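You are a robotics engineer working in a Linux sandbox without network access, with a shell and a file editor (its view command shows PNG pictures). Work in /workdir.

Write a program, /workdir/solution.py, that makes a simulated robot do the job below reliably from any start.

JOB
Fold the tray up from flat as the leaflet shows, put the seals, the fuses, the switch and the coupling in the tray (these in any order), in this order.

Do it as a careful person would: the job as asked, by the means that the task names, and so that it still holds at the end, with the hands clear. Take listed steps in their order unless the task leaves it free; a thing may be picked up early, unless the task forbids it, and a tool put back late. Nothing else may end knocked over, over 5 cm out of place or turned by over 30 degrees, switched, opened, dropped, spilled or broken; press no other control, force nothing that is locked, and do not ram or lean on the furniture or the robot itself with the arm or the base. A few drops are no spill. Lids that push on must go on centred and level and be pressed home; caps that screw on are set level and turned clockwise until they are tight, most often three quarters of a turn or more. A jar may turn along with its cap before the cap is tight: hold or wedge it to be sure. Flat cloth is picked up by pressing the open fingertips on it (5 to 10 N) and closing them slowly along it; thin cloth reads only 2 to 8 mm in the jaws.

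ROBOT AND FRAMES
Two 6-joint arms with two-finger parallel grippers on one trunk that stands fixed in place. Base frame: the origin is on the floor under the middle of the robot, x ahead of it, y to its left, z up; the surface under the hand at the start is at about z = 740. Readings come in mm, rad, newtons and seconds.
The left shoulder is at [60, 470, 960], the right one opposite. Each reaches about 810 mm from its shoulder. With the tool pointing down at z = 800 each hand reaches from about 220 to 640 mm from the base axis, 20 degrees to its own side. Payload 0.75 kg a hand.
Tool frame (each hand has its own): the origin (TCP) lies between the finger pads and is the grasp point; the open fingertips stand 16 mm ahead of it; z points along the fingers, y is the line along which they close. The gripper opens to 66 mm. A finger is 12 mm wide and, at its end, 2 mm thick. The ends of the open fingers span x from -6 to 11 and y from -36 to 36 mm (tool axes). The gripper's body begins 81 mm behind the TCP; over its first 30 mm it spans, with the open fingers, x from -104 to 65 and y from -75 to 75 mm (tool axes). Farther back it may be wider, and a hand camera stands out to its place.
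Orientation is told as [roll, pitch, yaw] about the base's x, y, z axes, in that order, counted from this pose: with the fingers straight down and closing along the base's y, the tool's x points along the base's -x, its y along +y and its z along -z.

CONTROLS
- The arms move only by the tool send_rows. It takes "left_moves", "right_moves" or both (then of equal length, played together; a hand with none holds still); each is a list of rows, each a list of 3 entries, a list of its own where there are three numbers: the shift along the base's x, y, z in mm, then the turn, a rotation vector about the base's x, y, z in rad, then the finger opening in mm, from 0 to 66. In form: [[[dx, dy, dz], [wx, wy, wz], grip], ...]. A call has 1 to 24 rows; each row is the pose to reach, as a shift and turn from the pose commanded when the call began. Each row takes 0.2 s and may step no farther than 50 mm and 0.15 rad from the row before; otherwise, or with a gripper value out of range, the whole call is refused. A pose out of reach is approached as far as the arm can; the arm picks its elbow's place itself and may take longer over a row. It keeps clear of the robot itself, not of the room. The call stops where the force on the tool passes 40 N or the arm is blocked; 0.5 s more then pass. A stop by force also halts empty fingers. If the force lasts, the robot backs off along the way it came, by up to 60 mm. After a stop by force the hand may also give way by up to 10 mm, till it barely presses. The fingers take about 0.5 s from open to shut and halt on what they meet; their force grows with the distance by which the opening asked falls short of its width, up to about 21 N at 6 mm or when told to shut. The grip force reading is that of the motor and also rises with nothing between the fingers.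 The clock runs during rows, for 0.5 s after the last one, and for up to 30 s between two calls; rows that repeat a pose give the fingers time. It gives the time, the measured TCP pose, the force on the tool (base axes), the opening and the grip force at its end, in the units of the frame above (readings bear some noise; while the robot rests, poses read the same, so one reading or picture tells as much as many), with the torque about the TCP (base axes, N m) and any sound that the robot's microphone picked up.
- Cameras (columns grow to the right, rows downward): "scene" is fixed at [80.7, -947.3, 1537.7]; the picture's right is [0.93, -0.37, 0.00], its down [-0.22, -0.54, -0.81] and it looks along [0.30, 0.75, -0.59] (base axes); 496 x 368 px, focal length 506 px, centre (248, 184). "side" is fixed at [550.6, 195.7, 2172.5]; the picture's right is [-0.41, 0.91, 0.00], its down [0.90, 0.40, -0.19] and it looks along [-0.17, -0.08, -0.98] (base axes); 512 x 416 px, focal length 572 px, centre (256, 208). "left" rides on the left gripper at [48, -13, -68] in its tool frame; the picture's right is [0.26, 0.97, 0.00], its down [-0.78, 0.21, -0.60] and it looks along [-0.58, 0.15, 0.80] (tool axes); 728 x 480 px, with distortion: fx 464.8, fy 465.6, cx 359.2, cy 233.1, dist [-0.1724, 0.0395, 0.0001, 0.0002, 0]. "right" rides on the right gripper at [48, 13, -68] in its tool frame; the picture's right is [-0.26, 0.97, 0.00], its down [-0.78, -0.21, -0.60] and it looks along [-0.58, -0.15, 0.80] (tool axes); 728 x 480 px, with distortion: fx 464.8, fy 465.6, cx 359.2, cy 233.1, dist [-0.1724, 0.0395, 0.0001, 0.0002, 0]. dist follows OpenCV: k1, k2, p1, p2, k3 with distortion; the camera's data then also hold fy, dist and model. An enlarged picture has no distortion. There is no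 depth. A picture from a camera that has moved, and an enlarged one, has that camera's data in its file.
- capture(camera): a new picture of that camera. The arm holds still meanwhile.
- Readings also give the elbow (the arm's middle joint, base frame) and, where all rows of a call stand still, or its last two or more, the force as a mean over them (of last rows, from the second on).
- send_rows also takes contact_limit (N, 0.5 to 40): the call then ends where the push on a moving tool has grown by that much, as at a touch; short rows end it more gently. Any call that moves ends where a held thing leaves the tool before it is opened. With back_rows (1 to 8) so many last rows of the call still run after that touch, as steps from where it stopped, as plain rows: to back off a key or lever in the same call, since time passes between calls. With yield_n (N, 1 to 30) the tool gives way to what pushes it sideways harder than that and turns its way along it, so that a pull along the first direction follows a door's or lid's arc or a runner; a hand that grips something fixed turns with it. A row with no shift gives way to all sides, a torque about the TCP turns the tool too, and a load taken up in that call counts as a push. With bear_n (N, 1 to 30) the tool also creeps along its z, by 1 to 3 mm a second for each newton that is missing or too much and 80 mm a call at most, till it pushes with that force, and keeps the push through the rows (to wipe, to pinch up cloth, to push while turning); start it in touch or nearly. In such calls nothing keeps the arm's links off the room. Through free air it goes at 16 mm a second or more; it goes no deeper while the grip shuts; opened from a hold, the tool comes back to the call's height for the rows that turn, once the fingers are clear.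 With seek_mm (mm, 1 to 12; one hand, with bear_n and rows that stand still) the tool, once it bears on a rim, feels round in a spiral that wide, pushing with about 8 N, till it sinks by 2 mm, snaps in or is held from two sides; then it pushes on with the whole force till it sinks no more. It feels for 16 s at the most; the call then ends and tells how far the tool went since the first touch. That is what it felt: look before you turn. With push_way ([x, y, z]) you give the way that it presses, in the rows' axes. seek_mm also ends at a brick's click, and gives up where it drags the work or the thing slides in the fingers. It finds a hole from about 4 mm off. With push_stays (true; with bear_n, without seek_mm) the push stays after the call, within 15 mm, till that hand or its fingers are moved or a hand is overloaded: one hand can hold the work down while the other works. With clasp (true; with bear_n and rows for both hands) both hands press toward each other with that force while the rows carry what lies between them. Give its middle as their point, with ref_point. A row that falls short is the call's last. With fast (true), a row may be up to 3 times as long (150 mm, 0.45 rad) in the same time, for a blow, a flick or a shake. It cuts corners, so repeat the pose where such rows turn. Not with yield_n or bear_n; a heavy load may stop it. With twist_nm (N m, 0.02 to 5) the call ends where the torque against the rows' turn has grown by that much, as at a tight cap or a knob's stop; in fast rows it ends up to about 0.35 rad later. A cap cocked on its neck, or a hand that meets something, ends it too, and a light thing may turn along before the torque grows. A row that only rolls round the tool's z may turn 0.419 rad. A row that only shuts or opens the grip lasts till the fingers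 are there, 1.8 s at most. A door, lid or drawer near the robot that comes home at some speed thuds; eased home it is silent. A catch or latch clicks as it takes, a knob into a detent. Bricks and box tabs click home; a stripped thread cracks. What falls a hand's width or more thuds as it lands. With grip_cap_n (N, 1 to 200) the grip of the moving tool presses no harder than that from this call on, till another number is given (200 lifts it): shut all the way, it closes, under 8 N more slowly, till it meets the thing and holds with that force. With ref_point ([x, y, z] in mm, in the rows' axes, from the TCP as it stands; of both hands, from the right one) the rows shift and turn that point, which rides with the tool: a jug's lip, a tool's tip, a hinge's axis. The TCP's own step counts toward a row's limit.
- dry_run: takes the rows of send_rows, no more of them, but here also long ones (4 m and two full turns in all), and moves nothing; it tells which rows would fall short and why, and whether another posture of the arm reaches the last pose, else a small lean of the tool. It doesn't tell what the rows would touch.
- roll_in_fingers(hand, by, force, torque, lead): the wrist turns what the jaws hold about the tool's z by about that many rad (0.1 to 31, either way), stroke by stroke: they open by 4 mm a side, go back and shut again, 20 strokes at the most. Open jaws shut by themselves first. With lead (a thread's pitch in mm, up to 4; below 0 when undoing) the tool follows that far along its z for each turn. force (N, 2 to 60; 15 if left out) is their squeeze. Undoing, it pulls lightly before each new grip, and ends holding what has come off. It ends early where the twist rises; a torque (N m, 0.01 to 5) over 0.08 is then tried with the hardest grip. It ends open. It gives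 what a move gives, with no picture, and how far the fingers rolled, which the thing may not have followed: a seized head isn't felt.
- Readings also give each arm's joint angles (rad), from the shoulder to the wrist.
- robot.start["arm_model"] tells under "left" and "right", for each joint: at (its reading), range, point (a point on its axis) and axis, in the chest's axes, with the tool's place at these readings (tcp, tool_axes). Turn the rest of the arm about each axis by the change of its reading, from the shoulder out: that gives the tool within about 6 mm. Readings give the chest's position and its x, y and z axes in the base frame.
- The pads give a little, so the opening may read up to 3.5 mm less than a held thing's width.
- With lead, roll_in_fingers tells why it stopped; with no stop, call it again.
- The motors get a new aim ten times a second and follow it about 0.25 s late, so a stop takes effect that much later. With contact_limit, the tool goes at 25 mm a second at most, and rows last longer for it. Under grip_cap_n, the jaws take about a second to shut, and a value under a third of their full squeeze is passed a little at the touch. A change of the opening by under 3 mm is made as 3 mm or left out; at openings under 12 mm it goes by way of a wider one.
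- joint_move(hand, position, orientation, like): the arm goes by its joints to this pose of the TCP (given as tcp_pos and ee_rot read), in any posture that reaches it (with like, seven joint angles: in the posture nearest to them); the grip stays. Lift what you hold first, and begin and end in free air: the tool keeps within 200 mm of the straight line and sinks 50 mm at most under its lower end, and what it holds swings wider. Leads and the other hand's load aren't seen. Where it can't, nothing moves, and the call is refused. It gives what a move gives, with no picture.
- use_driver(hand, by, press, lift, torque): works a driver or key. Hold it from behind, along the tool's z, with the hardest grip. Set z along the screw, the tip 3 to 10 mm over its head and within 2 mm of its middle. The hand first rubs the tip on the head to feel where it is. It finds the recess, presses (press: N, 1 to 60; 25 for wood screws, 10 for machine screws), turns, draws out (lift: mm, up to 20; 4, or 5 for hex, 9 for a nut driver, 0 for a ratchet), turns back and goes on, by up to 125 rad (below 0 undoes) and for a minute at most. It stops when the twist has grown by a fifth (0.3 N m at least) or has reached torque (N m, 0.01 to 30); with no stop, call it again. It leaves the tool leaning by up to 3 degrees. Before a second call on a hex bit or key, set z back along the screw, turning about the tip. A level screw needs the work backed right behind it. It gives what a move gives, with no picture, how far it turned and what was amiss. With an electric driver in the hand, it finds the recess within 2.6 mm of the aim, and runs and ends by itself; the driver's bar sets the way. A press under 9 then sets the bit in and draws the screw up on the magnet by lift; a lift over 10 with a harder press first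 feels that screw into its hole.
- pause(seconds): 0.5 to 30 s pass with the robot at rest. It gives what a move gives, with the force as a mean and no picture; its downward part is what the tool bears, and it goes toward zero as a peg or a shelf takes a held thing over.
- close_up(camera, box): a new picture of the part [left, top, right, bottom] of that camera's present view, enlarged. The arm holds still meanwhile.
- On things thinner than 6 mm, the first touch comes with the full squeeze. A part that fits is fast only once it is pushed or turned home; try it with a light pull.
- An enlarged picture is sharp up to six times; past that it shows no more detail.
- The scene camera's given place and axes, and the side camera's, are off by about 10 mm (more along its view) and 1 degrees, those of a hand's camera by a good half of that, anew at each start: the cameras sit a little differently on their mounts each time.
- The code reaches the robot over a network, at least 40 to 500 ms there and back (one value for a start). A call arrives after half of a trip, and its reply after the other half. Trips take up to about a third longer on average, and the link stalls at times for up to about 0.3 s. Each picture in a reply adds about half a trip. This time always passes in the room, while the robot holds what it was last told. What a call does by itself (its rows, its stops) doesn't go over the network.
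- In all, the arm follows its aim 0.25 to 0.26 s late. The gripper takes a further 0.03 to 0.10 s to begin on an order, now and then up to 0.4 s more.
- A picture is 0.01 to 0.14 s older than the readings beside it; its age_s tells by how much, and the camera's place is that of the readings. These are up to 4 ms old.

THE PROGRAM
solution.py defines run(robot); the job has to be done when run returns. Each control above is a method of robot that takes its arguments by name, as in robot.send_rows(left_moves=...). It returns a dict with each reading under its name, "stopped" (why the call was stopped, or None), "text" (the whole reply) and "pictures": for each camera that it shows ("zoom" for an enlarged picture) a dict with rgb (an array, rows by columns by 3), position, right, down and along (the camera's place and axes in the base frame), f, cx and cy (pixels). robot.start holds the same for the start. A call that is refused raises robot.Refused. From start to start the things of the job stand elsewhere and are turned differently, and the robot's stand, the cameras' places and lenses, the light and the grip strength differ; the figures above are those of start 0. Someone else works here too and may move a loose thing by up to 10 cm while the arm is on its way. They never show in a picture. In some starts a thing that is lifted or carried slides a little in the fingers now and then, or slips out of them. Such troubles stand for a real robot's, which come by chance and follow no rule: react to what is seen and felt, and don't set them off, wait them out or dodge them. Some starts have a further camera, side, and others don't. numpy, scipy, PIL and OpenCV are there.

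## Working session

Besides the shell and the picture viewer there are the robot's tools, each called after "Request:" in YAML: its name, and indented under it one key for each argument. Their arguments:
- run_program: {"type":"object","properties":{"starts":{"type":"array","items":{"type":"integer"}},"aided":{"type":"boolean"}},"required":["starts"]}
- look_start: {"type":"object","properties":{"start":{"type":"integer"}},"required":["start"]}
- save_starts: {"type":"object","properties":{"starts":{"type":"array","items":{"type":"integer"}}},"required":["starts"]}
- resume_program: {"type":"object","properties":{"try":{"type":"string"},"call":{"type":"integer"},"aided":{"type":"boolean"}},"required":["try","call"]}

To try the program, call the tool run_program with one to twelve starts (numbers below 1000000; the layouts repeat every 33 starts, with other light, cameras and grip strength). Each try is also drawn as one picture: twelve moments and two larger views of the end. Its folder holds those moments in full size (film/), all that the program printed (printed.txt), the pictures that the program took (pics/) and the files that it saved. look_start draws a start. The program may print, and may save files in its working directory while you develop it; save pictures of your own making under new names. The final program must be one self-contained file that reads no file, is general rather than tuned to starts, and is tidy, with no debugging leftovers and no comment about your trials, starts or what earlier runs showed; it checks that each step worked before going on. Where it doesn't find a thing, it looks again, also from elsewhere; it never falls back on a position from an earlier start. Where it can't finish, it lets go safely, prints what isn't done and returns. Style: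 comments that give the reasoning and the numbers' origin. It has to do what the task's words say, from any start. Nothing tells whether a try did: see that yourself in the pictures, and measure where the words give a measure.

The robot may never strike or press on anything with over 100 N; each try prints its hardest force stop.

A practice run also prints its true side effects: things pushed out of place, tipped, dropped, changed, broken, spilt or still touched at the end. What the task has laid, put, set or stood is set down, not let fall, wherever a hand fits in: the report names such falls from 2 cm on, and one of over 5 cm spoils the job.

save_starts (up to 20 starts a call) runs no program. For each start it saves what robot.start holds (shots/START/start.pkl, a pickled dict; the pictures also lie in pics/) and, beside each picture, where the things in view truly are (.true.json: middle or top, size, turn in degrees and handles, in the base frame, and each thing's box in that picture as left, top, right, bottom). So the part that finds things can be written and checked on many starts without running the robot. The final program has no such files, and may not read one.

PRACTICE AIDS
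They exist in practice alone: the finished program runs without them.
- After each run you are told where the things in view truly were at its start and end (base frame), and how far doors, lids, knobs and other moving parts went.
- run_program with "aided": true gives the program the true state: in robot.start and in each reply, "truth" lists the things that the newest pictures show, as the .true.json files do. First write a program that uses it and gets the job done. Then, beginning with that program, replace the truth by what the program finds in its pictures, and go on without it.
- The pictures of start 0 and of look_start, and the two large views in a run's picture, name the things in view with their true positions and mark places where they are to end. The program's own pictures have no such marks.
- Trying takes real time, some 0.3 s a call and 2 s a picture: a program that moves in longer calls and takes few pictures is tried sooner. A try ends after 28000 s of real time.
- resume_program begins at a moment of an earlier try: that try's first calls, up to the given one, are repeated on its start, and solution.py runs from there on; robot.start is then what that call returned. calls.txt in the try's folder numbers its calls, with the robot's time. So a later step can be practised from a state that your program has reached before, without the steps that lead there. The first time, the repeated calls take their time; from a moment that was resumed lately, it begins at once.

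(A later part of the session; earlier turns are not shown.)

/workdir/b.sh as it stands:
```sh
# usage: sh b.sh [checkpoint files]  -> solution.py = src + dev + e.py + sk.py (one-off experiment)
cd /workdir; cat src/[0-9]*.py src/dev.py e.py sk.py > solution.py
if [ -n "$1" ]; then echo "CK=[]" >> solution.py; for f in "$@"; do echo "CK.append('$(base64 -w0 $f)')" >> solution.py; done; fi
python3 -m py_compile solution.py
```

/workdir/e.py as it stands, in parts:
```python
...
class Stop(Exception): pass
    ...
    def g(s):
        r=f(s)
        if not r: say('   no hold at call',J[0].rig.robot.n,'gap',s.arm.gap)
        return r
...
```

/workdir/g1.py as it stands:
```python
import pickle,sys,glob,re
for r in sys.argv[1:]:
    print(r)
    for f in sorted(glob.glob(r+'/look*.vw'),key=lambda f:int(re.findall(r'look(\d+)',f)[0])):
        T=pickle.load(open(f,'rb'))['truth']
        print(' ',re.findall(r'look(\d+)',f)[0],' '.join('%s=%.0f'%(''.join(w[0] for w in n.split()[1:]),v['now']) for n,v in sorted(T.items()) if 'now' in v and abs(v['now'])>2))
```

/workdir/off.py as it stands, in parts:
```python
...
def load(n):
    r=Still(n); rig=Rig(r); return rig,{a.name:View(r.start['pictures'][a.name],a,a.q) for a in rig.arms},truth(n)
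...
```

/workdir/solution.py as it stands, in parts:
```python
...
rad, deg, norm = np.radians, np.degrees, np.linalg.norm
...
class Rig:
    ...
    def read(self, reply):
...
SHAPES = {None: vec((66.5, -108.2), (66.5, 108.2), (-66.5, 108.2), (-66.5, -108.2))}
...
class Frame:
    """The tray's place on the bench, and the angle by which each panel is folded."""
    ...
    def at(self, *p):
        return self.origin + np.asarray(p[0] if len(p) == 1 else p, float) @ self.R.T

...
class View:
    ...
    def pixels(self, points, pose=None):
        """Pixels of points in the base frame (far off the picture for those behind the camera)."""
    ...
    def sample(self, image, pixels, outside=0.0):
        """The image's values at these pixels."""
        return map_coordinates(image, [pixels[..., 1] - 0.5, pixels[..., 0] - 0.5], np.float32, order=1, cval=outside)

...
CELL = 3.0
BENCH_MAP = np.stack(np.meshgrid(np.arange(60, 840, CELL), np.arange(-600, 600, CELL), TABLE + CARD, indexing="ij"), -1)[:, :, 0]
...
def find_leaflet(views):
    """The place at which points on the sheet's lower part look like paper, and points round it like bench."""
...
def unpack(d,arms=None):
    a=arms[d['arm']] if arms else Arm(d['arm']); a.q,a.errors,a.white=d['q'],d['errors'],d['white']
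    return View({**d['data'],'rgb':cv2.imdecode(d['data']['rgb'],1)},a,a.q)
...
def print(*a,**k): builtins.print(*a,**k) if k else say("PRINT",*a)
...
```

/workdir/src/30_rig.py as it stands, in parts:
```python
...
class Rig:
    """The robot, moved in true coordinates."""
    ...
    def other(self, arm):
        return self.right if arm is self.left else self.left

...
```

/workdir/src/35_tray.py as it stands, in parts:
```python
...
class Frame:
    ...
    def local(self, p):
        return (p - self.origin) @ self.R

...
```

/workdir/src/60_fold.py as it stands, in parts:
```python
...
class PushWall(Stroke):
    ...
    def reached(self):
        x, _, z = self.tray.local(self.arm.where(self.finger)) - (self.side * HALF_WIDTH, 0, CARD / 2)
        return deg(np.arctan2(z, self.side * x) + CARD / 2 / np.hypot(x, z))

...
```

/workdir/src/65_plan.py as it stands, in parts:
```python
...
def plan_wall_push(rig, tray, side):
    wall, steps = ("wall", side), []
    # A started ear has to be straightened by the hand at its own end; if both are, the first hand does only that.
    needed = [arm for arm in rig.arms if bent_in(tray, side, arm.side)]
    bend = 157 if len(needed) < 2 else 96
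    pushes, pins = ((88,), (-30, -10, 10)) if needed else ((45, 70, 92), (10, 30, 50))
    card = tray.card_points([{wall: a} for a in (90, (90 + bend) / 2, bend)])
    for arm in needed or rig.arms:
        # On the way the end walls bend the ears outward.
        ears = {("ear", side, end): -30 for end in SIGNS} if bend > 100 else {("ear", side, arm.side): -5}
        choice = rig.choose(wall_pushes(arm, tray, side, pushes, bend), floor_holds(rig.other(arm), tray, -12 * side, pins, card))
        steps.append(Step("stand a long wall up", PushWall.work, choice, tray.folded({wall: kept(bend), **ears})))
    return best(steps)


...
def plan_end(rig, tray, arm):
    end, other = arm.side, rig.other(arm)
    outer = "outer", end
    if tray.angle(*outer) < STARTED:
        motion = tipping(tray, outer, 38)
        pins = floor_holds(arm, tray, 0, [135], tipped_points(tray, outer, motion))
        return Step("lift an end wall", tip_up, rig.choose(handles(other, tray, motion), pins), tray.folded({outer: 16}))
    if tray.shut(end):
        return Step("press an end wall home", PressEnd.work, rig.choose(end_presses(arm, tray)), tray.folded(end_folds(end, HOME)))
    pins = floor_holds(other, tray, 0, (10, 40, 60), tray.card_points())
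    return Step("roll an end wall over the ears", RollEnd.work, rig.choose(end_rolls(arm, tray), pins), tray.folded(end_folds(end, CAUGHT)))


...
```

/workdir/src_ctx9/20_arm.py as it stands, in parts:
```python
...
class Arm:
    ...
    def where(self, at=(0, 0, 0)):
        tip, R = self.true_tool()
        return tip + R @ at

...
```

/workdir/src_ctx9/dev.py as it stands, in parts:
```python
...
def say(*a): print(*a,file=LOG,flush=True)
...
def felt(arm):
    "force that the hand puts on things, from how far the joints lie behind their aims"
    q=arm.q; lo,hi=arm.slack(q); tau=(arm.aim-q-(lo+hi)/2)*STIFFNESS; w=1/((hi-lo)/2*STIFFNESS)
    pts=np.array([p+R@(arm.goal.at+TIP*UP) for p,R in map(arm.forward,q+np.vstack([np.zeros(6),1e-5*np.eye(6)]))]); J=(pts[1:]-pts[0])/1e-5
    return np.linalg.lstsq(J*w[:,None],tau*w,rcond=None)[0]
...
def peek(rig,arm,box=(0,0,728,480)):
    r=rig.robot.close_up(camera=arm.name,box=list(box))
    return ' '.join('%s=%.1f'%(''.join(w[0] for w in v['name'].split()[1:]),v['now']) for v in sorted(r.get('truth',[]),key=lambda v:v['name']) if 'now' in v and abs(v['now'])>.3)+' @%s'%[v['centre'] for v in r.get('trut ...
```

```bash
cd /workdir && for s in 35 36 47 57 38 39 40 41; do echo "-- $s"; python3 g1.py runs/073_start$s | awk '{o=$1; for(i=2;i<=NF;i++) if($i~/^[bf]w=/) o=o" "$i; n=0; for(i=2;i<=NF;i++) if($i~/e=[6-9][0-9]$/) n++; printf "%s e%d |", o, n}' | sed 's/runs[^|]*|//' | cut -c1-330; echo; done
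```

```text
-- 35
72 e0 |94 e0 |121 fw=19 e0 |149 fw=86 e0 |175 bw=22 fw=86 e0 |198 bw=80 fw=86 e0 |227 bw=80 fw=86 e1 |253 bw=80 fw=86 e2 |279 bw=80 fw=86 e3 |305 bw=81 fw=86 e4 |332 bw=81 fw=85 e4 |353 bw=80 fw=83 e4 |371 bw=80 fw=82 e4 |391 bw=80 fw=83 e4 |410 bw=80 fw=83 e4 |428 bw=80 fw=82 e4 |446 bw=80 fw=82 e4 |465 bw=81 fw=82 e4 |

-- 36
73 e0 |95 e0 |126 bw=22 e0 |152 bw=89 e0 |179 bw=88 fw=21 e0 |201 bw=88 fw=76 e0 |221 bw=88 fw=83 e0 |251 bw=89 fw=83 e1 |280 bw=89 fw=84 e2 |311 bw=89 fw=84 e3 |340 bw=89 fw=84 e4 |366 bw=86 fw=84 e4 |386 bw=88 fw=87 e4 |397 bw=88 fw=88 e4 |424 bw=88 fw=89 e4 |444 bw=89 fw=89 e4 |456 bw=89 fw=89 e4 |486 bw=89 fw=89 e4 |509 bw=8

-- 47
58 e0 |81 e0 |117 bw=17 e0 |144 bw=85 e0 |171 bw=85 fw=-8 e0 |197 bw=85 fw=21 e0 |221 bw=84 fw=86 e0 |250 bw=85 fw=86 e1 |280 bw=85 fw=87 e2 |310 bw=85 fw=87 e3 |340 bw=85 fw=87 e4 |366 bw=85 fw=87 e4 |387 bw=87 fw=87 e4 |400 bw=88 fw=88 e4 |428 bw=88 fw=90 e4 |448 bw=89 fw=89 e4 |460 bw=89 fw=89 e4 |487 bw=89 fw=89 e4 |510 bw=8

-- 57
87 e0 |107 e0 |136 bw=18 e0 |161 bw=87 e0 |188 bw=87 fw=21 e0 |210 bw=87 fw=75 e0 |230 bw=87 fw=83 e0 |260 bw=88 fw=83 e1 |285 bw=88 fw=84 e2 |315 bw=88 fw=84 e3 |342 bw=88 fw=84 e4 |369 bw=87 fw=84 e4 |405 bw=87 fw=87 e4 |418 bw=88 fw=88 e4 |444 bw=88 fw=89 e4 |464 bw=89 fw=89 e4 |477 bw=89 fw=89 e4 |500 bw=89 fw=89 e4 |522 bw=

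-- 38
223 e0 |244 e0 |272 bw=18 e0 |298 bw=84 e0 |321 bw=84 fw=22 e0 |344 bw=84 fw=80 e0 |374 bw=84 fw=80 e1 |402 bw=84 fw=80 e2 |429 bw=85 fw=80 e3 |459 bw=85 fw=80 e4 |480 bw=84 fw=80 e4 |501 bw=83 fw=80 e4 |519 bw=81 fw=80 e4 |539 bw=83 fw=80 e4 |557 bw=81 fw=80 e4 |579 bw=83 fw=80 e4 |597 bw=81 fw=80 e4 |

-- 39
75 e0 |95 e0 |126 fw=20 e0 |147 fw=78 e0 |168 fw=87 e0 |189 bw=21 fw=87 e0 |217 bw=88 fw=87 e0 |247 bw=88 fw=87 e1 |274 bw=88 fw=87 e2 |304 bw=88 fw=87 e3 |332 bw=88 fw=88 e4 |359 bw=88 fw=88 e4 |379 bw=87 fw=87 e4 |392 bw=88 fw=88 e4 |419 bw=88 fw=89 e4 |439 bw=89 fw=89 e4 |452 bw=89 fw=89 e4 |475 bw=89 fw=89 e4 |498 bw=89 fw=8

-- 40
71 e0 |102 e0 |133 bw=21 e0 |159 bw=88 e0 |184 bw=88 fw=21 e0 |207 bw=88 fw=79 e0 |228 bw=88 fw=87 e0 |259 bw=88 fw=87 e1 |285 bw=88 fw=87 e2 |315 bw=88 fw=87 e3 |343 bw=88 fw=87 e4 |370 bw=88 fw=87 e4 |390 bw=87 fw=87 e4 |403 bw=88 fw=88 e4 |428 bw=89 fw=89 e4 |448 bw=89 fw=89 e4 |458 bw=89 fw=89 e4 |478 bw=89 fw=89 e4 |497 bw=

-- 41
131 e0 |152 e0 |181 bw=20 e0 |207 bw=89 e0 |234 bw=89 e0 |261 bw=89 fw=-2 e0 |288 bw=89 fw=-3 e0 |315 bw=89 fw=-3 e0 |339 bw=89 fw=-14 e0 |366 bw=89 fw=17 e0 |389 bw=88 fw=81 e0 |419 bw=89 fw=81 e1 |449 bw=89 fw=81 e2 |479 bw=89 fw=81 e3 |511 bw=89 fw=81 e4 |538 bw=87 fw=81 e4 |559 bw=84 fw=81 e4 |577 bw=83 fw=81 e4 |598 bw=83 f
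```

```bash
cd /workdir && for s in 36 47 57 39 40; do echo "== $s"; cut -c1-130 runs/073_start$s/log.txt | grep -v "along\|touch\|gauge\|^blank\|overview" | grep -A1 "roll\|press an\|STOP\|PRINT\|cal \|no hold\|force\|BAD\|stand a" | grep -v "^--" | cut -c1-100 | tr '\n' ';' | sed 's/  */ /g; s/an end wall over the ears//g; s/a long wall up//g; s/an end wall home//g'; echo; done
```

```text
== 36
cal 10 worst 0.22 1.3 err 2.4;40 move coupling [ 540. -267. 740.] -> [ 465. -390. 740.];126 stand  r 4; 395 -9 -3 w+=88 e++=-34 e+-=-31 | 0.97 ;179 stand  r -1; force call 191 26 33; 394 -11 -3 w-=76 e-+=-8 e--=-6 | 0.97 ;201 stand  l 4; 395 -9 -3 w-=83 e-+=-21 e--=-21 | 0.96 ;366 roll  l 8; !! call 378 heard: click, click;386 press  l 20; 391 -8 -3 t+=85 i+=94 | 0.95 ;424 roll  r 6; !! call 436 heard: click, click;444 press  r 20; 390 -9 -4 t-=85 i-=94 | 0.95 ;
== 47
cal 10 worst 0.24 2.6 err 1.3;41 lift an ear r 20;117 stand  r 4; 395 -6 -5 w+=84 e++=-13 e+-=-12 | 0.98 ;197 stand  r 2; !! STOP call 210 send_rows stopped in row 3 (right hand): the force on the tool passed its limit ;PRINT While trying to stand : stopped in row 3 (right hand): the force on the tool pas; 420 -4 1 w-=86 e-+=-16 e--=-18 | 0.97 ;366 roll  l 8; !! call 379 heard: click, click;387 press  l 20; 416 -6 2 t+=85 i+=94 | 0.95 ;428 roll  r 6; !! call 440 heard: click, click;448 press  r 20; 413 -2 1 t-=85 i-=94 | 0.93 ;
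== 57
cal 10 worst 0.24 0.9 err 2.3;54 move coupling [ 426. -272. 740.] -> [ 510. -270. 740.];136 stand  l 4; 393 -2 3 w+=87 e++=-30 e+-=-31 | 0.97 ;188 stand  l 0; 395 -0 2 w-=75 e-+=-4 e--=-7 | 0.97 ;210 stand  l 4; 395 -0 2 w-=83 e-+=-24 e--=-23 | 0.97 ;384 roll  l 8; !! call 397 heard: click, click;405 press  l 20; 393 2 2 t+=85 i+=94 e--=82 | 0.96 ;444 roll  r 6; !! call 456 heard: click, click;464 press  r 20; 393 2 2 t-=85 i-=94 | 0.94 ;
== 39
cal 10 worst 0.22 0.9 err 1.0;41 move seals [346. 174. 740.] -> [315. 405. 740.];126 stand  l -5; 381 -3 0 w-=78 e-+=-14 e--=-14 | 0.97 ;147 stand  r 4; 382 -3 0 w-=86 e-+=-33 e--=-33 | 0.97 ;189 stand  r 4; 379 -6 0 w+=87 e++=-32 e+-=-30 | 0.96 ;359 roll  l 8; !! call 371 heard: click, click;379 press  l 20; 375 -5 -1 t+=85 i+=94 | 0.93 ;419 roll  r 6; !! call 431 heard: click, click;439 press  r 20; 376 -3 -1 t-=85 i-=94 | 0.92 ;
== 40
cal 10 worst 0.23 1.3 err 2.0;39 move fuses [ 395. -294. 740.] -> [ 480. -375. 740.]; force call 91 5 33; 390 2 2 | 0.98 ; force call 116 2 33; 391 4 3 w+=18 | 0.98 ;133 stand  l 4; 391 5 3 w+=87 e++=-29 e+-=-30 | 0.97 ;184 stand  l -4; force call 197 34 27; 392 6 3 w-=79 e-+=-20 e--=-19 | 0.97 ;207 stand  l 4; 392 7 3 w-=85 e-+=-31 e--=-32 | 0.97 ;370 roll  l 5; !! call 382 heard: click, click;390 press  l 20; 388 10 3 | 0.95 err -0.4 -1.0 0.8 t+ true 91 i+ true 88;428 roll  r 6; !! call 440 heard: click, click;448 press  r 20; 387 15 4 | 0.94 err -0.9 -0.2 0.5 t- true 91 i- true 88;
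```

```bash
cd /workdir && cat > sk.py <<'EOF'
def setup(job):
    job.UNTIL=1
    mv=Rig.move
    def move(rig,ways,step=25.0,**o):
        import sys
        f=sys._getframe(1); me=f.f_locals.get('self')
        try: mv(rig,ways,step,**o)
        finally:
          if isinstance(me,(PushWall,RollEnd)) or f.f_code.co_name in ('carry','press'):
            arm=list(ways)[0]; g=arm.goal; T=job.tray; o=rig.other(arm)
            say(rig.robot.n,f.f_code.co_name,arm.name[0],'at',T.local(arm.where(g.at)),'want',T.local(g.point),'felt',T.R.T@felt(arm),'gap',arm.gap,'F %.0f %.0f'%(arm.force,o.force),'other',T.local(o.where(o.goal.at)),
              'reached %.0f'%me.reached() if isinstance(me,PushWall) else '','\n      ',peek(rig,arm))
    Rig.move=move
EOF
sh b.sh runs/073_start41/ck207.pk runs/073_start38/ck321.pk runs/073_start57/ck210.pk runs/073_start38/ck480.pk runs/073_start38/ck501.pk
```

```text
(no output)
```

Request:
resume_program:
  try: "073_start41"
  call: 207
  aided: true

```text
start 41: the program ran to its end; ended at 522 s after 31 calls; force stops 0; side effects: none; picture: runs/074_start41/film.png
truly, at the start (base frame, mm): tray middle [437.0, -8.0, 741.0], turned -110.0 degrees; seals middle [487.0, 282.0, 751.0], turned 161.0 degrees; tray inside top [441.0, -9.0, 743.0], turned -110.0 degrees; fuses middle [518.0, -246.0, 750.0], turned 8.0 degrees; switch middle [380.0, 268.0, 752.0], turned 39.0 degrees; coupling middle [412.0, -318.0, 755.0], turned 88.0 degrees; tray left front ear middle [395.0, 150.0, 741.0], turned to 0.0 degrees (shut 90.0, open 0.0); tray left outer wall middle [482.0, 120.0, 741.0], turned to 0.0 degrees (shut 90.0, open 0.0); tray left wall top middle [492.0, 148.0, 741.0], turned to 0.0 degrees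 (shut 90.0, open 0.0); tray left inner wall middle [502.0, 175.0, 741.0], turned to 0.0 degrees (shut 90.0, open 0.0); tray front wall middle [349.0, 24.0, 741.0], turned to 0.0 degrees (shut 90.0, open 0.0); tray left back ear middle [568.0, 88.0, 741.0], turned to 0.0 degrees (shut 90.0, open 0.0); tray right front ear middle [305.0, -104.0, 741.0], turned to 0.0 degrees (shut 90.0, open 0.0); tray right inner wall middle [372.0, -191.0, 741.0], turned to 0.0 degrees (shut 90.0, open 0.0); tray right wall top middle [382.0, -163.0, 741.0], turned to 0.0 degrees (shut 90.0, open 0.0); tray right outer wall middle [392.0, -135.0, 741.0], turned to 0.0 degrees (shut 90.0, open 0.0)
truly, at the end (base frame, mm): tray middle [394.0, -4.0, 742.0], turned -88.0 degrees; seals middle [487.0, 282.0, 751.0], turned 161.0 degrees; tray inside top [398.0, -4.0, 743.0], turned -88.0 degrees; fuses middle [518.0, -246.0, 750.0], turned 8.0 degrees; switch middle [498.0, 417.0, 752.0], turned -1.0 degrees; coupling middle [463.0, -365.0, 755.0], turned 88.0 degrees; tray left inner wall middle [388.0, 190.0, 743.0], turned to 0.0 degrees (shut 90.0, open 0.0); tray right inner wall middle [400.0, -198.0, 742.0], turned to -0.0 degrees (shut 90.0, open 0.0); tray left wall top middle [389.0, 161.0, 742.0], turned to 0.1 degrees (shut 90.0, open 0.0); tray right wall top middle [399.0, -169.0, 742.0], turned to -0.0 degrees (shut 90.0, open 0.0); tray right front ear middle [306.0, -141.0, 742.0], turned to 1.2 degrees (shut 90.0, open 0.0); tray left front ear middle [298.0, 127.0, 749.0], turned to 13.8 degrees (shut 90.0, open 0.0); tray left outer wall middle [390.0, 131.0, 742.0], turned to 0.6 degrees (shut 90.0, open 0.0); tray right outer wall middle [398.0, -139.0, 742.0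], turned to -0.1 degrees (shut 90.0, open 0.0); tray left back ear middle [471.0, 129.0, 766.0], turned to -29.6 degrees (shut 90.0, open 0.0); tray right back ear middle [480.0, -131.0, 766.0], turned to -31.2 degrees (shut 90.0, open 0.0)
truly, parts that move: tray left front ear turns from 90 (shut) to 0 (open) degrees: 0 at the start, 0 to 33.8 on the way, 13.8 at the end; tray left outer wall turns from 90 (shut) to 0 (open) degrees: 0 at the start, -0.7 to 2.3 on the way, 0.6 at the end; tray left wall top turns from 90 (shut) to 0 (open) degrees: 0 at the start, 0 to 0.1 on the way, 0.1 at the end; tray left inner wall turns from 90 (shut) to 0 (open) degrees: 0 at the start, 0 to 0 on the way, 0 at the end; tray front wall turns from 90 (shut) to 0 (open) degrees: 0 at the start, -9.3 to 5.4 on the way, -0.9 at the end; tray left back ear turns from 90 (shut) to 0 (open) degrees: 0 at the start, -62.3 to 0 on the way, -29.6 at the end; tray right front ear turns from 90 (shut) to 0 (open) degrees: 0 at the start, 0 to 2 on the way, 1.2 at the end; tray right inner wall turns from 90 (shut) to 0 (open) degrees: 0 at the start, 0 to 0 on the way, -0 at the end
```

Request:
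resume_program:
  try: "073_start38"
  call: 321
  aided: true

```text
start 38: the program ran to its end; ended at 668 s after 34 calls; force stops 0; side effects: none; picture: runs/075_start38/film.png
truly, at the start (base frame, mm): tray middle [411.0, -79.0, 741.0], turned -90.0 degrees; seals middle [314.0, 186.0, 751.0], turned -134.0 degrees; tray inside top [415.0, -79.0, 743.0], turned -90.0 degrees; fuses middle [548.0, -260.0, 750.0], turned -157.0 degrees; switch middle [495.0, 145.0, 752.0], turned -74.0 degrees; coupling middle [394.0, -505.0, 755.0], turned -46.0 degrees; tray left front ear middle [320.0, 56.0, 741.0], turned to 0.0 degrees (shut 90.0, open 0.0); tray left outer wall middle [411.0, 56.0, 741.0], turned to 0.0 degrees (shut 90.0, open 0.0); tray left wall top middle [411.0, 86.0, 741.0], turned to 0.0 degrees (shut 90.0, open 0.0); tray left inner wall middle [411.0, 115.0, 741.0], turned to 0.0 degrees (shut 90.0, open 0.0); tray front wall middle [318.0, -79.0, 741.0], turned to 0.0 degrees (shut 90.0, open 0.0); tray left back ear middle [503.0, 56.0, 741.0], turned to 0.0 degrees (shut 90.0, open 0.0); tray back wall middle [505.0, -79.0, 741.0], turned to 0.0 degrees (shut 90.0, open 0.0); tray right front ear middle [320.0, -213.0, 741.0], turned to 0.0 degrees (shut 90.0, open 0.0); tray right wall top middle [412.0, -244.0, 741.0], turned to 0.0 degrees (shut 90.0, open 0.0); tray right outer wall middle [412.0, -214.0, 741.0], turned to 0.0 degrees (shut 90.0, open 0.0)
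truly, at the end (base frame, mm): tray middle [400.0, -2.0, 741.0], turned -90.0 degrees; seals middle [281.0, 345.0, 751.0], turned -179.0 degrees; tray inside top [404.0, -2.0, 743.0], turned -90.0 degrees; fuses middle [519.0, -376.0, 750.0], turned 180.0 degrees; switch middle [530.0, 408.0, 752.0], turned 1.0 degrees; coupling middle [394.0, -505.0, 755.0], turned -46.0 degrees; tray right inner wall middle [399.0, -196.0, 743.0], turned to -0.0 degrees (shut 90.0, open 0.0); tray left inner wall middle [401.0, 193.0, 742.0], turned to -0.0 degrees (shut 90.0, open 0.0); tray right front ear middle [317.0, -133.0, 764.0], turned to -24.1 degrees (shut 90.0, open 0.0); tray left front ear middle [318.0, 131.0, 764.0], turned to -24.1 degrees (shut 90.0, open 0.0); tray right wall top middle [400.0, -166.0, 742.0], turned to 0.1 degrees (shut 90.0, open 0.0); tray left wall top middle [401.0, 163.0, 742.0], turned to -0.0 degrees (shut 90.0, open 0.0); tray right outer wall middle [400.0, -137.0, 742.0], turned to 0.7 degrees (shut 90.0, open 0.0); tray left outer wall middle [401.0, 133.0, 742.0], turned to 0.1 degrees (shut 90.0, open 0.0); tray right back ear middle [475.0, -136.0, 766.0], turned to -11.9 degrees (shut 90.0, open 0.0); tray left back ear middle [476.0, 132.0, 766.0], turned to -11.9 degrees (shut 90.0, open 0.0)
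truly, parts that move: tray left front ear turns from 90 (shut) to 0 (open) degrees: 0 at the start, -41.2 to 0.5 on the way, -24.1 at the end; tray left outer wall turns from 90 (shut) to 0 (open) degrees: 0 at the start, 0 to 2.9 on the way, 0.1 at the end; tray left wall top turns from 90 (shut) to 0 (open) degrees: 0 at the start, 0 to 0 on the way, -0 at the end; tray left inner wall turns from 90 (shut) to 0 (open) degrees: 0 at the start, 0 to 0 on the way, -0 at the end; tray front wall turns from 90 (shut) to 0 (open) degrees: 0 at the start, -0.6 to 151 on the way, 80.6 at the end; tray left back ear turns from 90 (shut) to 0 (open) degrees: 0 at the start, -29.7 to 0.6 on the way, -11.9 at the end; tray back wall turns from 90 (shut) to 0 (open) degrees: 0 at the start, 0 to 147.3 on the way, 84.3 at the end; tray right front ear turns from 90 (shut) to 0 (open) degrees: 0 at the start, -41.2 to 33.8 on the way, -24.1 at the end
```

```bash
cd /workdir; for d in runs/074* runs/075*; do echo == $d; cut -c1-200 $d/log.txt; done
```

```text
== runs/074_start41
207 lift a long wall l 0
219 press r at [-90.5 -19.3  13. ] want [-88. -20.  10.] felt [ 4.3  7.3 11.2] gap 0.0 F 11 10 other [70.9 80.2 50.3]  
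       bw=89.3 lbe=-29.6 lfe=13.8 @[[396.0, -4.0, 743.0]]
221 press r at [-89.9 -19.1   3.7] want [-88. -20.   3.] felt [  1.9   3.  -18.2] gap 0.0 F 26 8 other [71.1 80.1 51. ]  
       bw=89.2 lbe=-29.6 lfe=13.8 @[[396.0, -4.0, 743.0]]
223 carry l at [-12.7  86.  135. ] want [-18.2  80.  134.4] felt [-6.8  0.1 13.2] gap 2.2 F 10 28 other [-94.9 -18.2   2.9]  
       bw=97.8 fw=5.4 lbe=-29.6 lfe=13.8 rfe=1.8 @[[367.0, -1.0, 803.0]]
   force call 225 15 33
225 carry l at [42.5 80.3 86.9] want [43.6 80.  90.2] felt [  6.4  -6.5 -11.7] gap 2.2 F 15 33 other [-98.5 -18.    0.7]  
       bw=94.2 fw=-9.3 lbe=-29.6 lfe=13.8 rfe=2.0 @[[384.0, -4.0, 767.0]]
229 carry l at [68.  80.1 48.5] want [67.1 80.  47.7] felt [-2.6  2.9 10.4] gap 2.2 F 16 7 other [-88.4 -19.6  89.2]  
       bw=90.8 fw=-0.9 lbe=-29.6 lfe=13.8 low=0.6 rfe=1.3 @[[394.0, -4.0, 743.0]]
    393 1 2  | 0.95 
undone ['fold the tray', 'put the switch in the tray', 'put the seals in the tray', 'put the fuses in the tray', 'put the coupling in the tray'] calls 238 t 522 real 95
== runs/075_start38
321 stand a long wall up r 2
323 press l at [11.1  9.4 10.9] want [12. 10. 10.] felt [-1.6  1.4  5.4] gap 0.0 F 4 8 other [ -89.3 -329.5  169.8]  
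       bw=84.3 fw=21.8 lbe=-11.9 lfe=0.4 low=0.7 rbe=-11.9 rfe=13.2 row=0.7 @[[400.0, -2.0, 741.0]]
325 press l at [11.1  9.3  4.1] want [12. 10.  3.] felt [ -2.8   3.  -20.5] gap 0.0 F 29 8 other [ -89.4 -329.6  169.8]  
       bw=84.3 fw=21.8 lbe=-11.9 lfe=0.4 low=0.7 rbe=-11.9 rfe=13.2 row=0.7 @[[400.0, -3.0, 741.0]]
328 work r at [-125.3  -88.    23.9] want [-124.2  -88.    23.8] felt [ 0.9  2.7 -9.9] gap 51.3 F 6 27 other [11.   9.5  4.1] reached 14 
       bw=84.3 fw=21.8 lbe=-11.9 lfe=0.4 low=0.7 rfe=13.2 row=0.7 @[[400.0, -2.0, 741.0]]
331 work r at [-68.2 -88.2  43.6] want [-66.5 -88.   43.3] felt [ 5.3 -0.5 -2. ] gap 49.7 F 17 25 other [11.1  9.7  4.1] reached 90 
       bw=84.3 fw=86.7 lbe=-11.9 lfe=0.4 low=0.7 rbe=-11.9 rfe=13.2 row=0.7 @[[400.0, -2.0, 741.0]]
334 work r at [-66.8 -91.3  41.4] want [-67.5 -88.   43.3] felt [ 4.8  4.4 -8. ] gap 49.7 F 18 25 other [11.   9.8  4.1] reached 94 
       bw=84.3 fw=90.4 lbe=-11.9 lfe=0.4 low=0.7 rbe=-11.9 rfe=-5.5 row=0.7 @[[400.0, -2.0, 741.0]]
336 work r at [-44.7 -91.6  35.3] want [-44.4 -88.   37. ] felt [ 4.6  2.5 -4.5] gap 49.5 F 17 25 other [11.1  9.8  4.1] reached 125 
       bw=84.3 fw=122.9 lbe=-11.9 low=0.5 rbe=-11.9 rfe=-5.5 row=0.7 @[[400.0, -2.0, 741.0]]
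338 work r at [-37.5 -90.9  30.2] want [-37.5 -88.   31.6] felt [  8.    7.4 -11.7] gap 49.5 F 18 25 other [11.1  9.8  4.1] reached 137 
       bw=84.3 fw=135.7 lbe=-11.9 lfe=-1.8 rbe=-11.9 rfe=-5.5 row=0.7 @[[400.0, -2.0, 741.0]]
340 work r at [-33.7 -90.9  26.5] want [-31.8 -88.   24.9] felt [ 7.5  6.7 -7.8] gap 49.9 F 28 24 other [11.1  9.8  4. ] reached 145 
       bw=84.3 fw=143.3 lbe=-11.9 lfe=-17.2 rbe=-11.9 rfe=-18.2 row=0.7 @[[400.0, -2.0, 741.0]]
   force call 342 25 34
342 work r at [-30.4 -90.4  22.2] want [-27.7 -88.   17.2] felt [ 11.3  11.7 -17.3] gap 50.2 F 34 25 other [11.3 10.   3.9] reached 152 
       bw=84.3 fw=151.0 lbe=-11.9 lfe=-41.2 rbe=-11.9 rfe=-41.2 row=0.7 @[[400.0, -2.0, 741.0]]
344 work r at [-85.8 -87.9  41.5] want [-87.  -88.   40.3] felt [ 3.   6.8 -7.5] gap 49.1 F 15 25 other [11.   9.9  4.1] reached 66 
       bw=84.3 fw=80.6 lbe=-11.9 lfe=-24.1 rfe=-24.1 row=0.7 @[[400.0, -2.0, 741.0]]
346 work r at [-86.4 -88.9  99.8] want [-87.  -88.  100.3] felt [-1.1 -2.2 10. ] gap 49.1 F 8 24 other [11.   9.9  4.1] reached 79 
       bw=84.3 fw=80.6 lbe=-11.9 lfe=-24.1 rbe=-11.9 rfe=-24.1 row=0.7 @[[400.0, -2.0, 741.0]]
    405 -2 -1 w-=80 e-+=-25 e--=-24 | 0.97 
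undone ['fold the tray', 'put the switch in the tray', 'put the seals in the tray', 'put the fuses in the tray', 'put the coupling in the tray'] calls 355 t 668 real 87
```

```bash
cd /workdir && ls runs/074_start41/pics runs/074_start41/film | tr '\n' ' '; cat mont.py
```

```text
runs/074_start41/film: 00_0s.png 01_26s.png 02_58s.png 03_78s.png 04_108s.png 05_137s.png 06_183s.png 07_229s.png 08_288s.png 09_345s.png 10_430s.png 11_522s.png  runs/074_start41/pics: 261_zoom.json 261_zoom.png 263_zoom.json 263_zoom.png 265_zoom.json 265_zoom.png 267_zoom.json 267_zoom.png 271_zoom.json 271_zoom.png 278_left.json 278_left.png 279_right.json 279_right.png import sys,cv2,numpy as np,glob
# usage: mont.py cols width file...
c=int(sys.argv[1]);w=int(sys.argv[2]);fs=sys.argv[3:]
ims=[]
for f in fs:
    im=cv2.imread(f); h=int(im.shape[0]*w/im.shape[1]); im=cv2.resize(im,(w,h),interpolation=cv2.INTER_AREA)
    im=(255*(im/255.)**0.75).astype(np.uint8)
    cv2.putText(im,f.split('/')[-1][:-4],(3,14),0,0.5,(0,255,255),1); ims.append(im)
H=max(i.shape[0] for i in ims);r=(len(ims)+c-1)//c
W=np.zeros((H*r,w*c,3),np.uint8)
for k,im in enumerate(ims): W[(k//c)*H:(k//c)*H+im.shape[0],(k%c)*w:(k%c+1)*w]=im
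cv2.imwrite('/workdir/my/a.png',W)
```

View /workdir/runs/074_start41/film.png

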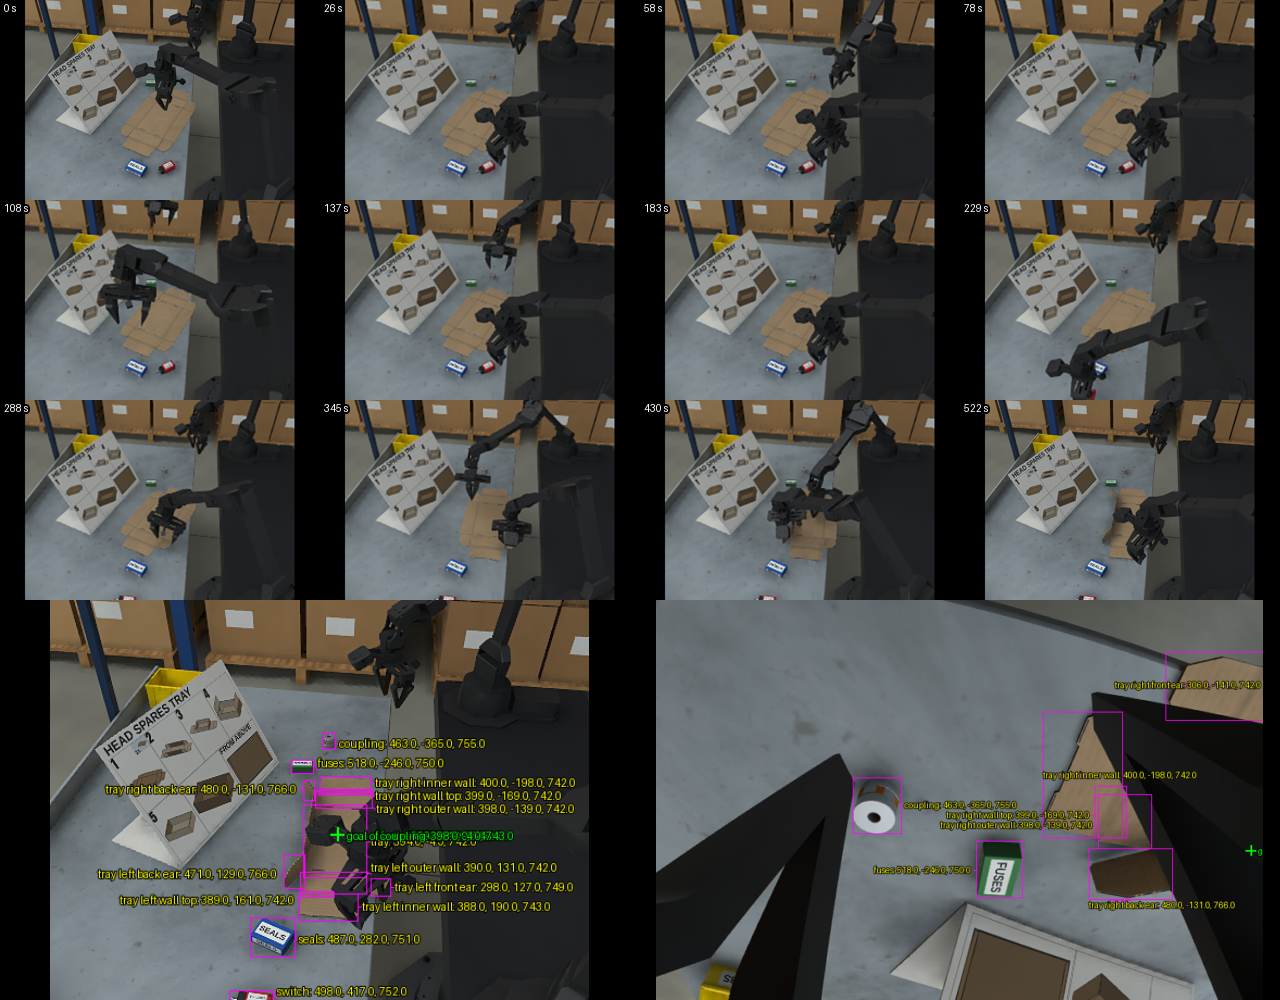

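```bash
cd /workdir && cat src/40_vision.py | sed -n 1,135p; cat src/50_survey.py | sed -n 14,50p; grep -n "def bare_bench" -A22 src/*.py | cut -d- -f3- | head -30
```

```text
# ---------------------------------------------------------------- pictures

def bench_colour(rgb):
    """The bench is the coolest of the large bright things in a picture from high up."""
    pixels = rgb[::4, ::4].reshape(-1, 3)
    light = pixels.mean(1)
    pixels = pixels[light > 0.6 * np.percentile(light, 80)]
    warmth = (pixels[:, 0] - pixels[:, 2]) / pixels.sum(1)
    low, high = np.percentile(warmth, (8, 25))
    return np.median(pixels[(warmth >= low) & (warmth <= high)], 0)


def grown(mask, size):
    return cv2.dilate(mask.astype(np.uint8), np.ones((size, size)))


class View:
    """A hand camera's picture, balanced so that the bench is grey. The camera's place follows from
    the arm's calibration."""

    def __init__(self, picture, arm, q):
        self.data, self.arm, self.q = picture, arm, q
        p, R = arm.forward(self.q)
        axes = Rotation.from_matrix(np.column_stack([picture[k] for k in ("right", "down", "along")])).as_matrix()
        self.mount = R.T @ (picture["position"] - p) - TIP * UP, R.T @ axes
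        self.place, self.axes = self.pose_with(arm.errors)

        rgb = cv2.GaussianBlur(picture["rgb"].astype(np.float32), (0, 0), 0.7)
        if arm.white is None:
            arm.white = bench_colour(rgb)
        rgb /= arm.white
        self.rgb = rgb / np.percentile(rgb.mean(-1)[::4, ::4], 80).astype(np.float32)
        self.light = self.rgb.mean(-1)
        red, green, blue = self.rgb.transpose(2, 0, 1)
        # Red less blue is high on the card's face, and low on the bench and on the card's dark cut edges.
        self.brown = red - blue
        warmth = self.brown / (self.light + 0.05)
        self.warm = cv2.blur(warmth, (5, 5)) > 0.08   # paper and the floor are a little warmer than the bench
        # Card in the shade looks warmer than card in the light, and the black hands look a little warm too.
        self.card = (warmth > np.interp(self.light, (0.3, 0.6), (0.6, 0.33))) & (green - blue > 0.2 * self.brown)
        dark = ((self.light < 0.42) & ~self.card & (np.ptp(self.rgb, axis=-1) < 0.2)).astype(np.uint8)
        self.hidden = grown(cv2.morphologyEx(dark, cv2.MORPH_OPEN, np.ones((15, 15))), 11) > 0

    def free(self):
        return (~self.hidden).astype(np.float32)

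    def slopes(self):
        """How fast, per pixel to the right and downward, the red changes for its size."""
        red = np.log(cv2.GaussianBlur(self.rgb[..., 0] + np.maximum(self.brown, 0), (0, 0), 1.3) + 0.15)
        return np.gradient(red)[::-1]

    def card_map(self):
        return self.sample(self.votes(self.card), self.pixels(BENCH_MAP))

    def pose_with(self, errors):
        tip, R = self.arm.true_tool(self.q, errors)
        return tip + R @ (self.mount[0] + errors[6:9]), R @ turn(errors[9:12]) @ self.mount[1]

    def pixels(self, points, pose=None):
        """Pixels of points in the base frame (far off the picture for those behind the camera)."""
        d, (place, axes) = self.data, pose or (self.place, self.axes)
        c = (points - place) @ axes
        depth = np.maximum(c[..., 2], 1e-3)
        x, y = c[..., 0] / depth, c[..., 1] / depth
        k, r = d["dist"], np.minimum(x * x + y * y, 1.6)
        f = 1 + k[0] * r + k[1] * r * r + k[4] * r ** 3
        x, y = x * f + 2 * k[2] * x * y + k[3] * (r + 2 * x * x), y * f + k[2] * (r + 2 * y * y) + 2 * k[3] * x * y
        return np.stack([d["cx"] + d["f"] * x, d["cy"] + d["fy"] * y], -1)

    def on_plane(self, pixels, z):
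        d = self.data
        K = np.array([[d["f"], 0, d["cx"]], [0, d["fy"], d["cy"]], [0, 0, 1]])
        xy = cv2.undistortPoints(np.asarray(pixels, float).reshape(-1, 1, 2), K, vec(*d["dist"]))[:, 0]
        rays = np.c_[xy, np.ones(len(xy))] @ self.axes.T
        return self.place + rays * ((z - self.place[2]) / np.minimum(rays[:, 2:], -1e-3))

    def shadow(self, points, z):
        """Where the lines of sight through these points meet a level plane."""
        return self.place[:2] + (points - self.place)[..., :2] * (self.place[2] - z) / np.maximum(self.place[2] - points[..., 2:], 1)

    def sample(self, image, pixels, outside=0.0):
        """The image's values at these pixels."""
        return map_coordinates(image, [pixels[..., 1] - 0.5, pixels[..., 0] - 0.5], np.float32, order=1, cval=outside)

    def votes(self, mask):
        """1 where the mask holds, -1 where it doesn't, 0 where a hand is in the way."""
        return np.where(self.hidden, 0, 2 * mask.astype(np.float32) - 1)


# ---------------------------------------------------------------- the tray in pictures

CELL = 3.0
BENCH_MAP = np.stack(np.meshgrid(np.arange(60, 840, CELL), np.arange(-600, 600, CELL), TABLE + CARD, indexing="ij"), -1)[:, :, 0]


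def silhouette(view, tray):
    """The cells of the bench's map that the tray covers as seen from this camera."""
    mask = np.zeros(BENCH_MAP.shape[:2], np.float32)
    for name, corners in SHAPES.items():
        cells = (view.shadow(tray.on(name, np.c_[corners, np.full(len(corners), CARD / 2)]), TABLE + CARD) - BENCH_MAP[0, 0, :2]) / CELL
        cv2.fillConvexPoly(mask, np.round(cells[:, ::-1] * 16).astype(np.int32), 1, shift=4)
    return mask


def card_share(views, tray):
    """The share of the tray's area, as far as it is in sight, that looks like card."""
    seen = np.concatenate([view.card_map[silhouette(view, tray) > 0] for view in views])
    return (seen > 0).sum() / max((seen != 0).sum(), 500)


def came_along(before, now, point):
    """Whether the card round a point has kept its place in a moving hand's pictures, and not its place on the bench."""
    spots = BENCH_MAP[norm(BENCH_MAP - point, axis=-1) < 55]
    was = before.sample(before.votes(before.card), before.pixels(spots))
    along, stayed = (was @ now.sample(now.votes(now.card), view.pixels(spots)) for view in (before, now))
    return along > stayed


def slide_to_fit(views, tray, reach, turns):
    """Slide the tray by up to `reach` mm and turn it by each of these degrees till it covers most of what
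    looks like card and least of what doesn't."""
    n = int(reach / CELL)
    padded = [np.pad(view.card_map, n) for view in views]
    best = -np.inf, None
    for angle in turns:
        turned = tray.moved(0, 0, rad(angle))
        scores = sum(cv2.matchTemplate(m, silhouette(view, turned), cv2.TM_CCORR) for view, m in zip(views, padded))
        if scores.max() > best[0]:
            best = scores.max(), turned.moved(*CELL * (vec(*np.unravel_index(scores.argmax(), scores.shape)) - n), 0)
    return best[1]




def survey_poses(arm, again=False):
    """From over the leaflet's top, four pictures cover all that an arm reaches; a second round is taken from elsewhere."""
    s = arm.side
    spots = ((240, 460, -0.4), (240, 250, 0), (240, 460, -1.6), (460, 460, -2.0))
    if again:
        spots = ((300, 380, 0.3), (330, 200, -0.3), (330, 260, -1.3), (480, 330, -1.5))
    return [Pose((x, y * s, 1040), looking(azimuth * s, -0.15), 66) for x, y, azimuth in spots]


def watching_poses(arm, tray):
    """Poses over the tray's end from which all of it shows between the open fingers; the best one first."""
    poses = []
    for back, height in ((0, 230), (40, 250), (80, 290), (120, 300)):
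        spot = tray.at(0, 218 * arm.side, height)
        spot[0] = np.clip(spot[0], 280, 430) - back
        spot[1] = arm.side * max(arm.side * spot[1], 40)
        way = tray.origin - spot
        poses.append(Pose(spot, looking(np.arctan2(way[1], way[0]), -0.1), 66))
    return poses


def calibration_poses(arm, tray):
    """Poses over the blank's near end, with the wrist turned and bent in many ways."""
    s, poses = arm.side, []
    for azimuth, tilt, roll, height in ((1.0, 0.1, 0.6, 150), (1.5, 0.45, 0, 110), (0.3, 0.3, -0.8, 130), (1.0, 0.5, 0, 90),
                                        (1.2, 0, -0.4, 120), (1.9, 0.1, 0.3, 100), (0.7, 0.35, 0.9, 110), (1.3, 0.3, 0, 160)):
        R = looking(-azimuth * s, tilt, roll * s)
        sight = R @ vec(-0.3, 0, 0.95)
        point = tray.at(0, 110 * s, 0) + sight * height / sight[2]
        poses.append(Pose((max(point[0], 290), *point[1:]), R, 66))
    return poses
src/45_things.py:137:def bare_bench(views):
    """Spots within easy reach round which the bench is bare for 65 mm in the pictures that show them."""
    votes = 0
    for view in views:
        grey = (np.ptp(view.rgb, axis=-1) < 0.2 * view.light) & (view.light > 0.45) & ~view.warm
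        votes = votes + view.sample(view.votes(grey), view.pixels(BENCH_MAP))
    clear = cv2.distanceTransform(cv2.medianBlur((votes > 0).astype(np.uint8), 5), cv2.DIST_L2, 3) * CELL
    spots = BENCH_MAP[::5, ::5][clear[::5, ::5] > 65] - CARD * UP
    return spots[(spots[:, 0] > 270) & (spots[:, 0] < 540) & (abs(spots[:, 1]) < 520)]
```

```bash
cd /workdir && : > sk.py && sh b.sh && ls runs/*/survey*.vw | grep -E "survey1[0-9]\.vw" | wc -l; cat > g3.py <<'EOF'
import pickle,sys,glob,re
exec(open('solution.py').read()); print=builtins.print
seen={}
for f in sorted(glob.glob('runs/*/survey1[0-9].vw')):
    s=int(re.findall(r'start(\d+)',f)[0]); seen[s%33]=f
print(sorted(seen))
ims=[]
for k,f in sorted(seen.items()):
    d=pickle.load(open(f,'rb')); views=[unpack(v) for v in d['views']]
    col=0;w=0;votes=0
    for v in views:
        px=v.pixels(BENCH_MAP); m=v.sample(v.free,px)
        col=col+np.stack([v.sample(v.rgb[...,c],px)*m for c in (2,1,0)],-1); w=w+m
        grey=(np.ptp(v.rgb,axis=-1)<0.2*v.light)&(v.light>0.45)&~v.warm
        votes=votes+v.sample(v.votes(grey),px)
    im=np.clip(col/np.maximum(w,1e-3)[...,None]*170,0,255).astype(np.uint8).copy()
    e=cv2.Canny((cv2.medianBlur((votes>0).astype(np.uint8),5)*255),50,100); im[e>0]=(0,0,255)
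    L=find_leaflet(views); ang=deg(np.arctan2(L[1][0,0],-L[1][1,0]))
    for n in (('wall',-1),):
        P=Frame(390,0,0).at(np.c_[SHAPES[n],np.zeros(4)]); cv2.polylines(im,[np.round((P[:,:2]-BENCH_MAP[0,0,:2])/CELL)[:,::-1].astype(np.int32)],True,(0,255,0))
    im=im[::-1,::-1].copy()[60:240]; cv2.putText(im,'%d: %.0f L%.0f %.0f'%(k,ang,*L[0][:2]),(3,14),0,0.5,(0,255,255),1); ims.append(im)
while len(ims)%4: ims.append(ims[0]*0)
cv2.imwrite('my/a.png',np.vstack([np.hstack(ims[i:i+4]) for i in range(0,len(ims),4)]))
EOF
python3 g3.py
```

```text
21
[2, 3, 4, 5, 6, 7, 8, 14, 20, 24, 26, 28, 31]
```

View /workdir/my/a.png

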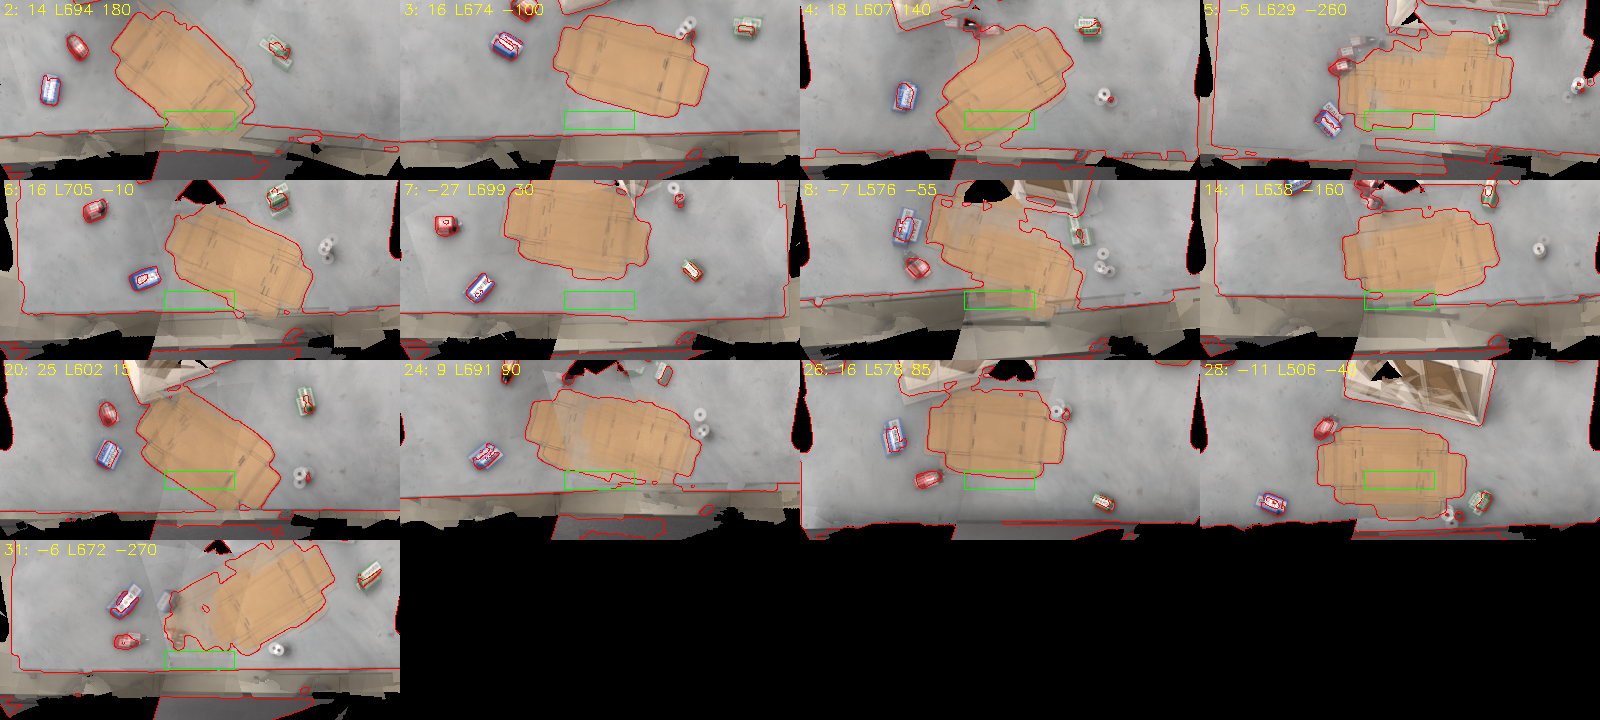

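```bash
cd /workdir && ls shots | sort -n | tr '\n' ' '; cat > g4.py <<'EOF'
import pickle,numpy as np,cv2,os
ims=[]
X,Y=np.meshgrid(np.arange(420,160,-3.),np.arange(350,-350,-3.),indexing='ij')
P=np.stack([X,Y,740+0*X],-1)
for k in range(33):
    s=pickle.load(open(f'shots/{k}/start.pkl','rb'))['pictures']; p=s.get('side') or s['scene']
    A=np.column_stack([p[n] for n in('right','down','along')]); c=(P-p['position'])@A
    im=cv2.remap(np.ascontiguousarray(p['rgb'][...,::-1]),(p['cx']+p['f']*c[...,0]/c[...,2]).astype('f'),(p['cy']+p['f']*c[...,1]/c[...,2]).astype('f'),1)
    im=(255*(im/255.)**.7).astype(np.uint8)
    for x,col in((280,(0,255,0)),(320,(0,0,255))): im[int((420-x)/3),::4]=col
    cv2.putText(im,str(k)+('' if 'side' in s else 's'),(3,14),0,0.5,(0,255,255),1); ims.append(im)
while len(ims)%6: ims.append(ims[0]*0)
cv2.imwrite('my/a.png',np.vstack([np.hstack(ims[i:i+6]) for i in range(0,len(ims),6)]))
EOF
python3 g4.py
```

```text
0 1 2 3 4 5 6 7 8 9 10 11 12 13 14 15 16 17 18 19 20 21 22 23 24 25 26 27 28 29 30 31 32 1001 1002 1003 1004 1005 1006 1007 1008 1009 1010 1011 1012 
```

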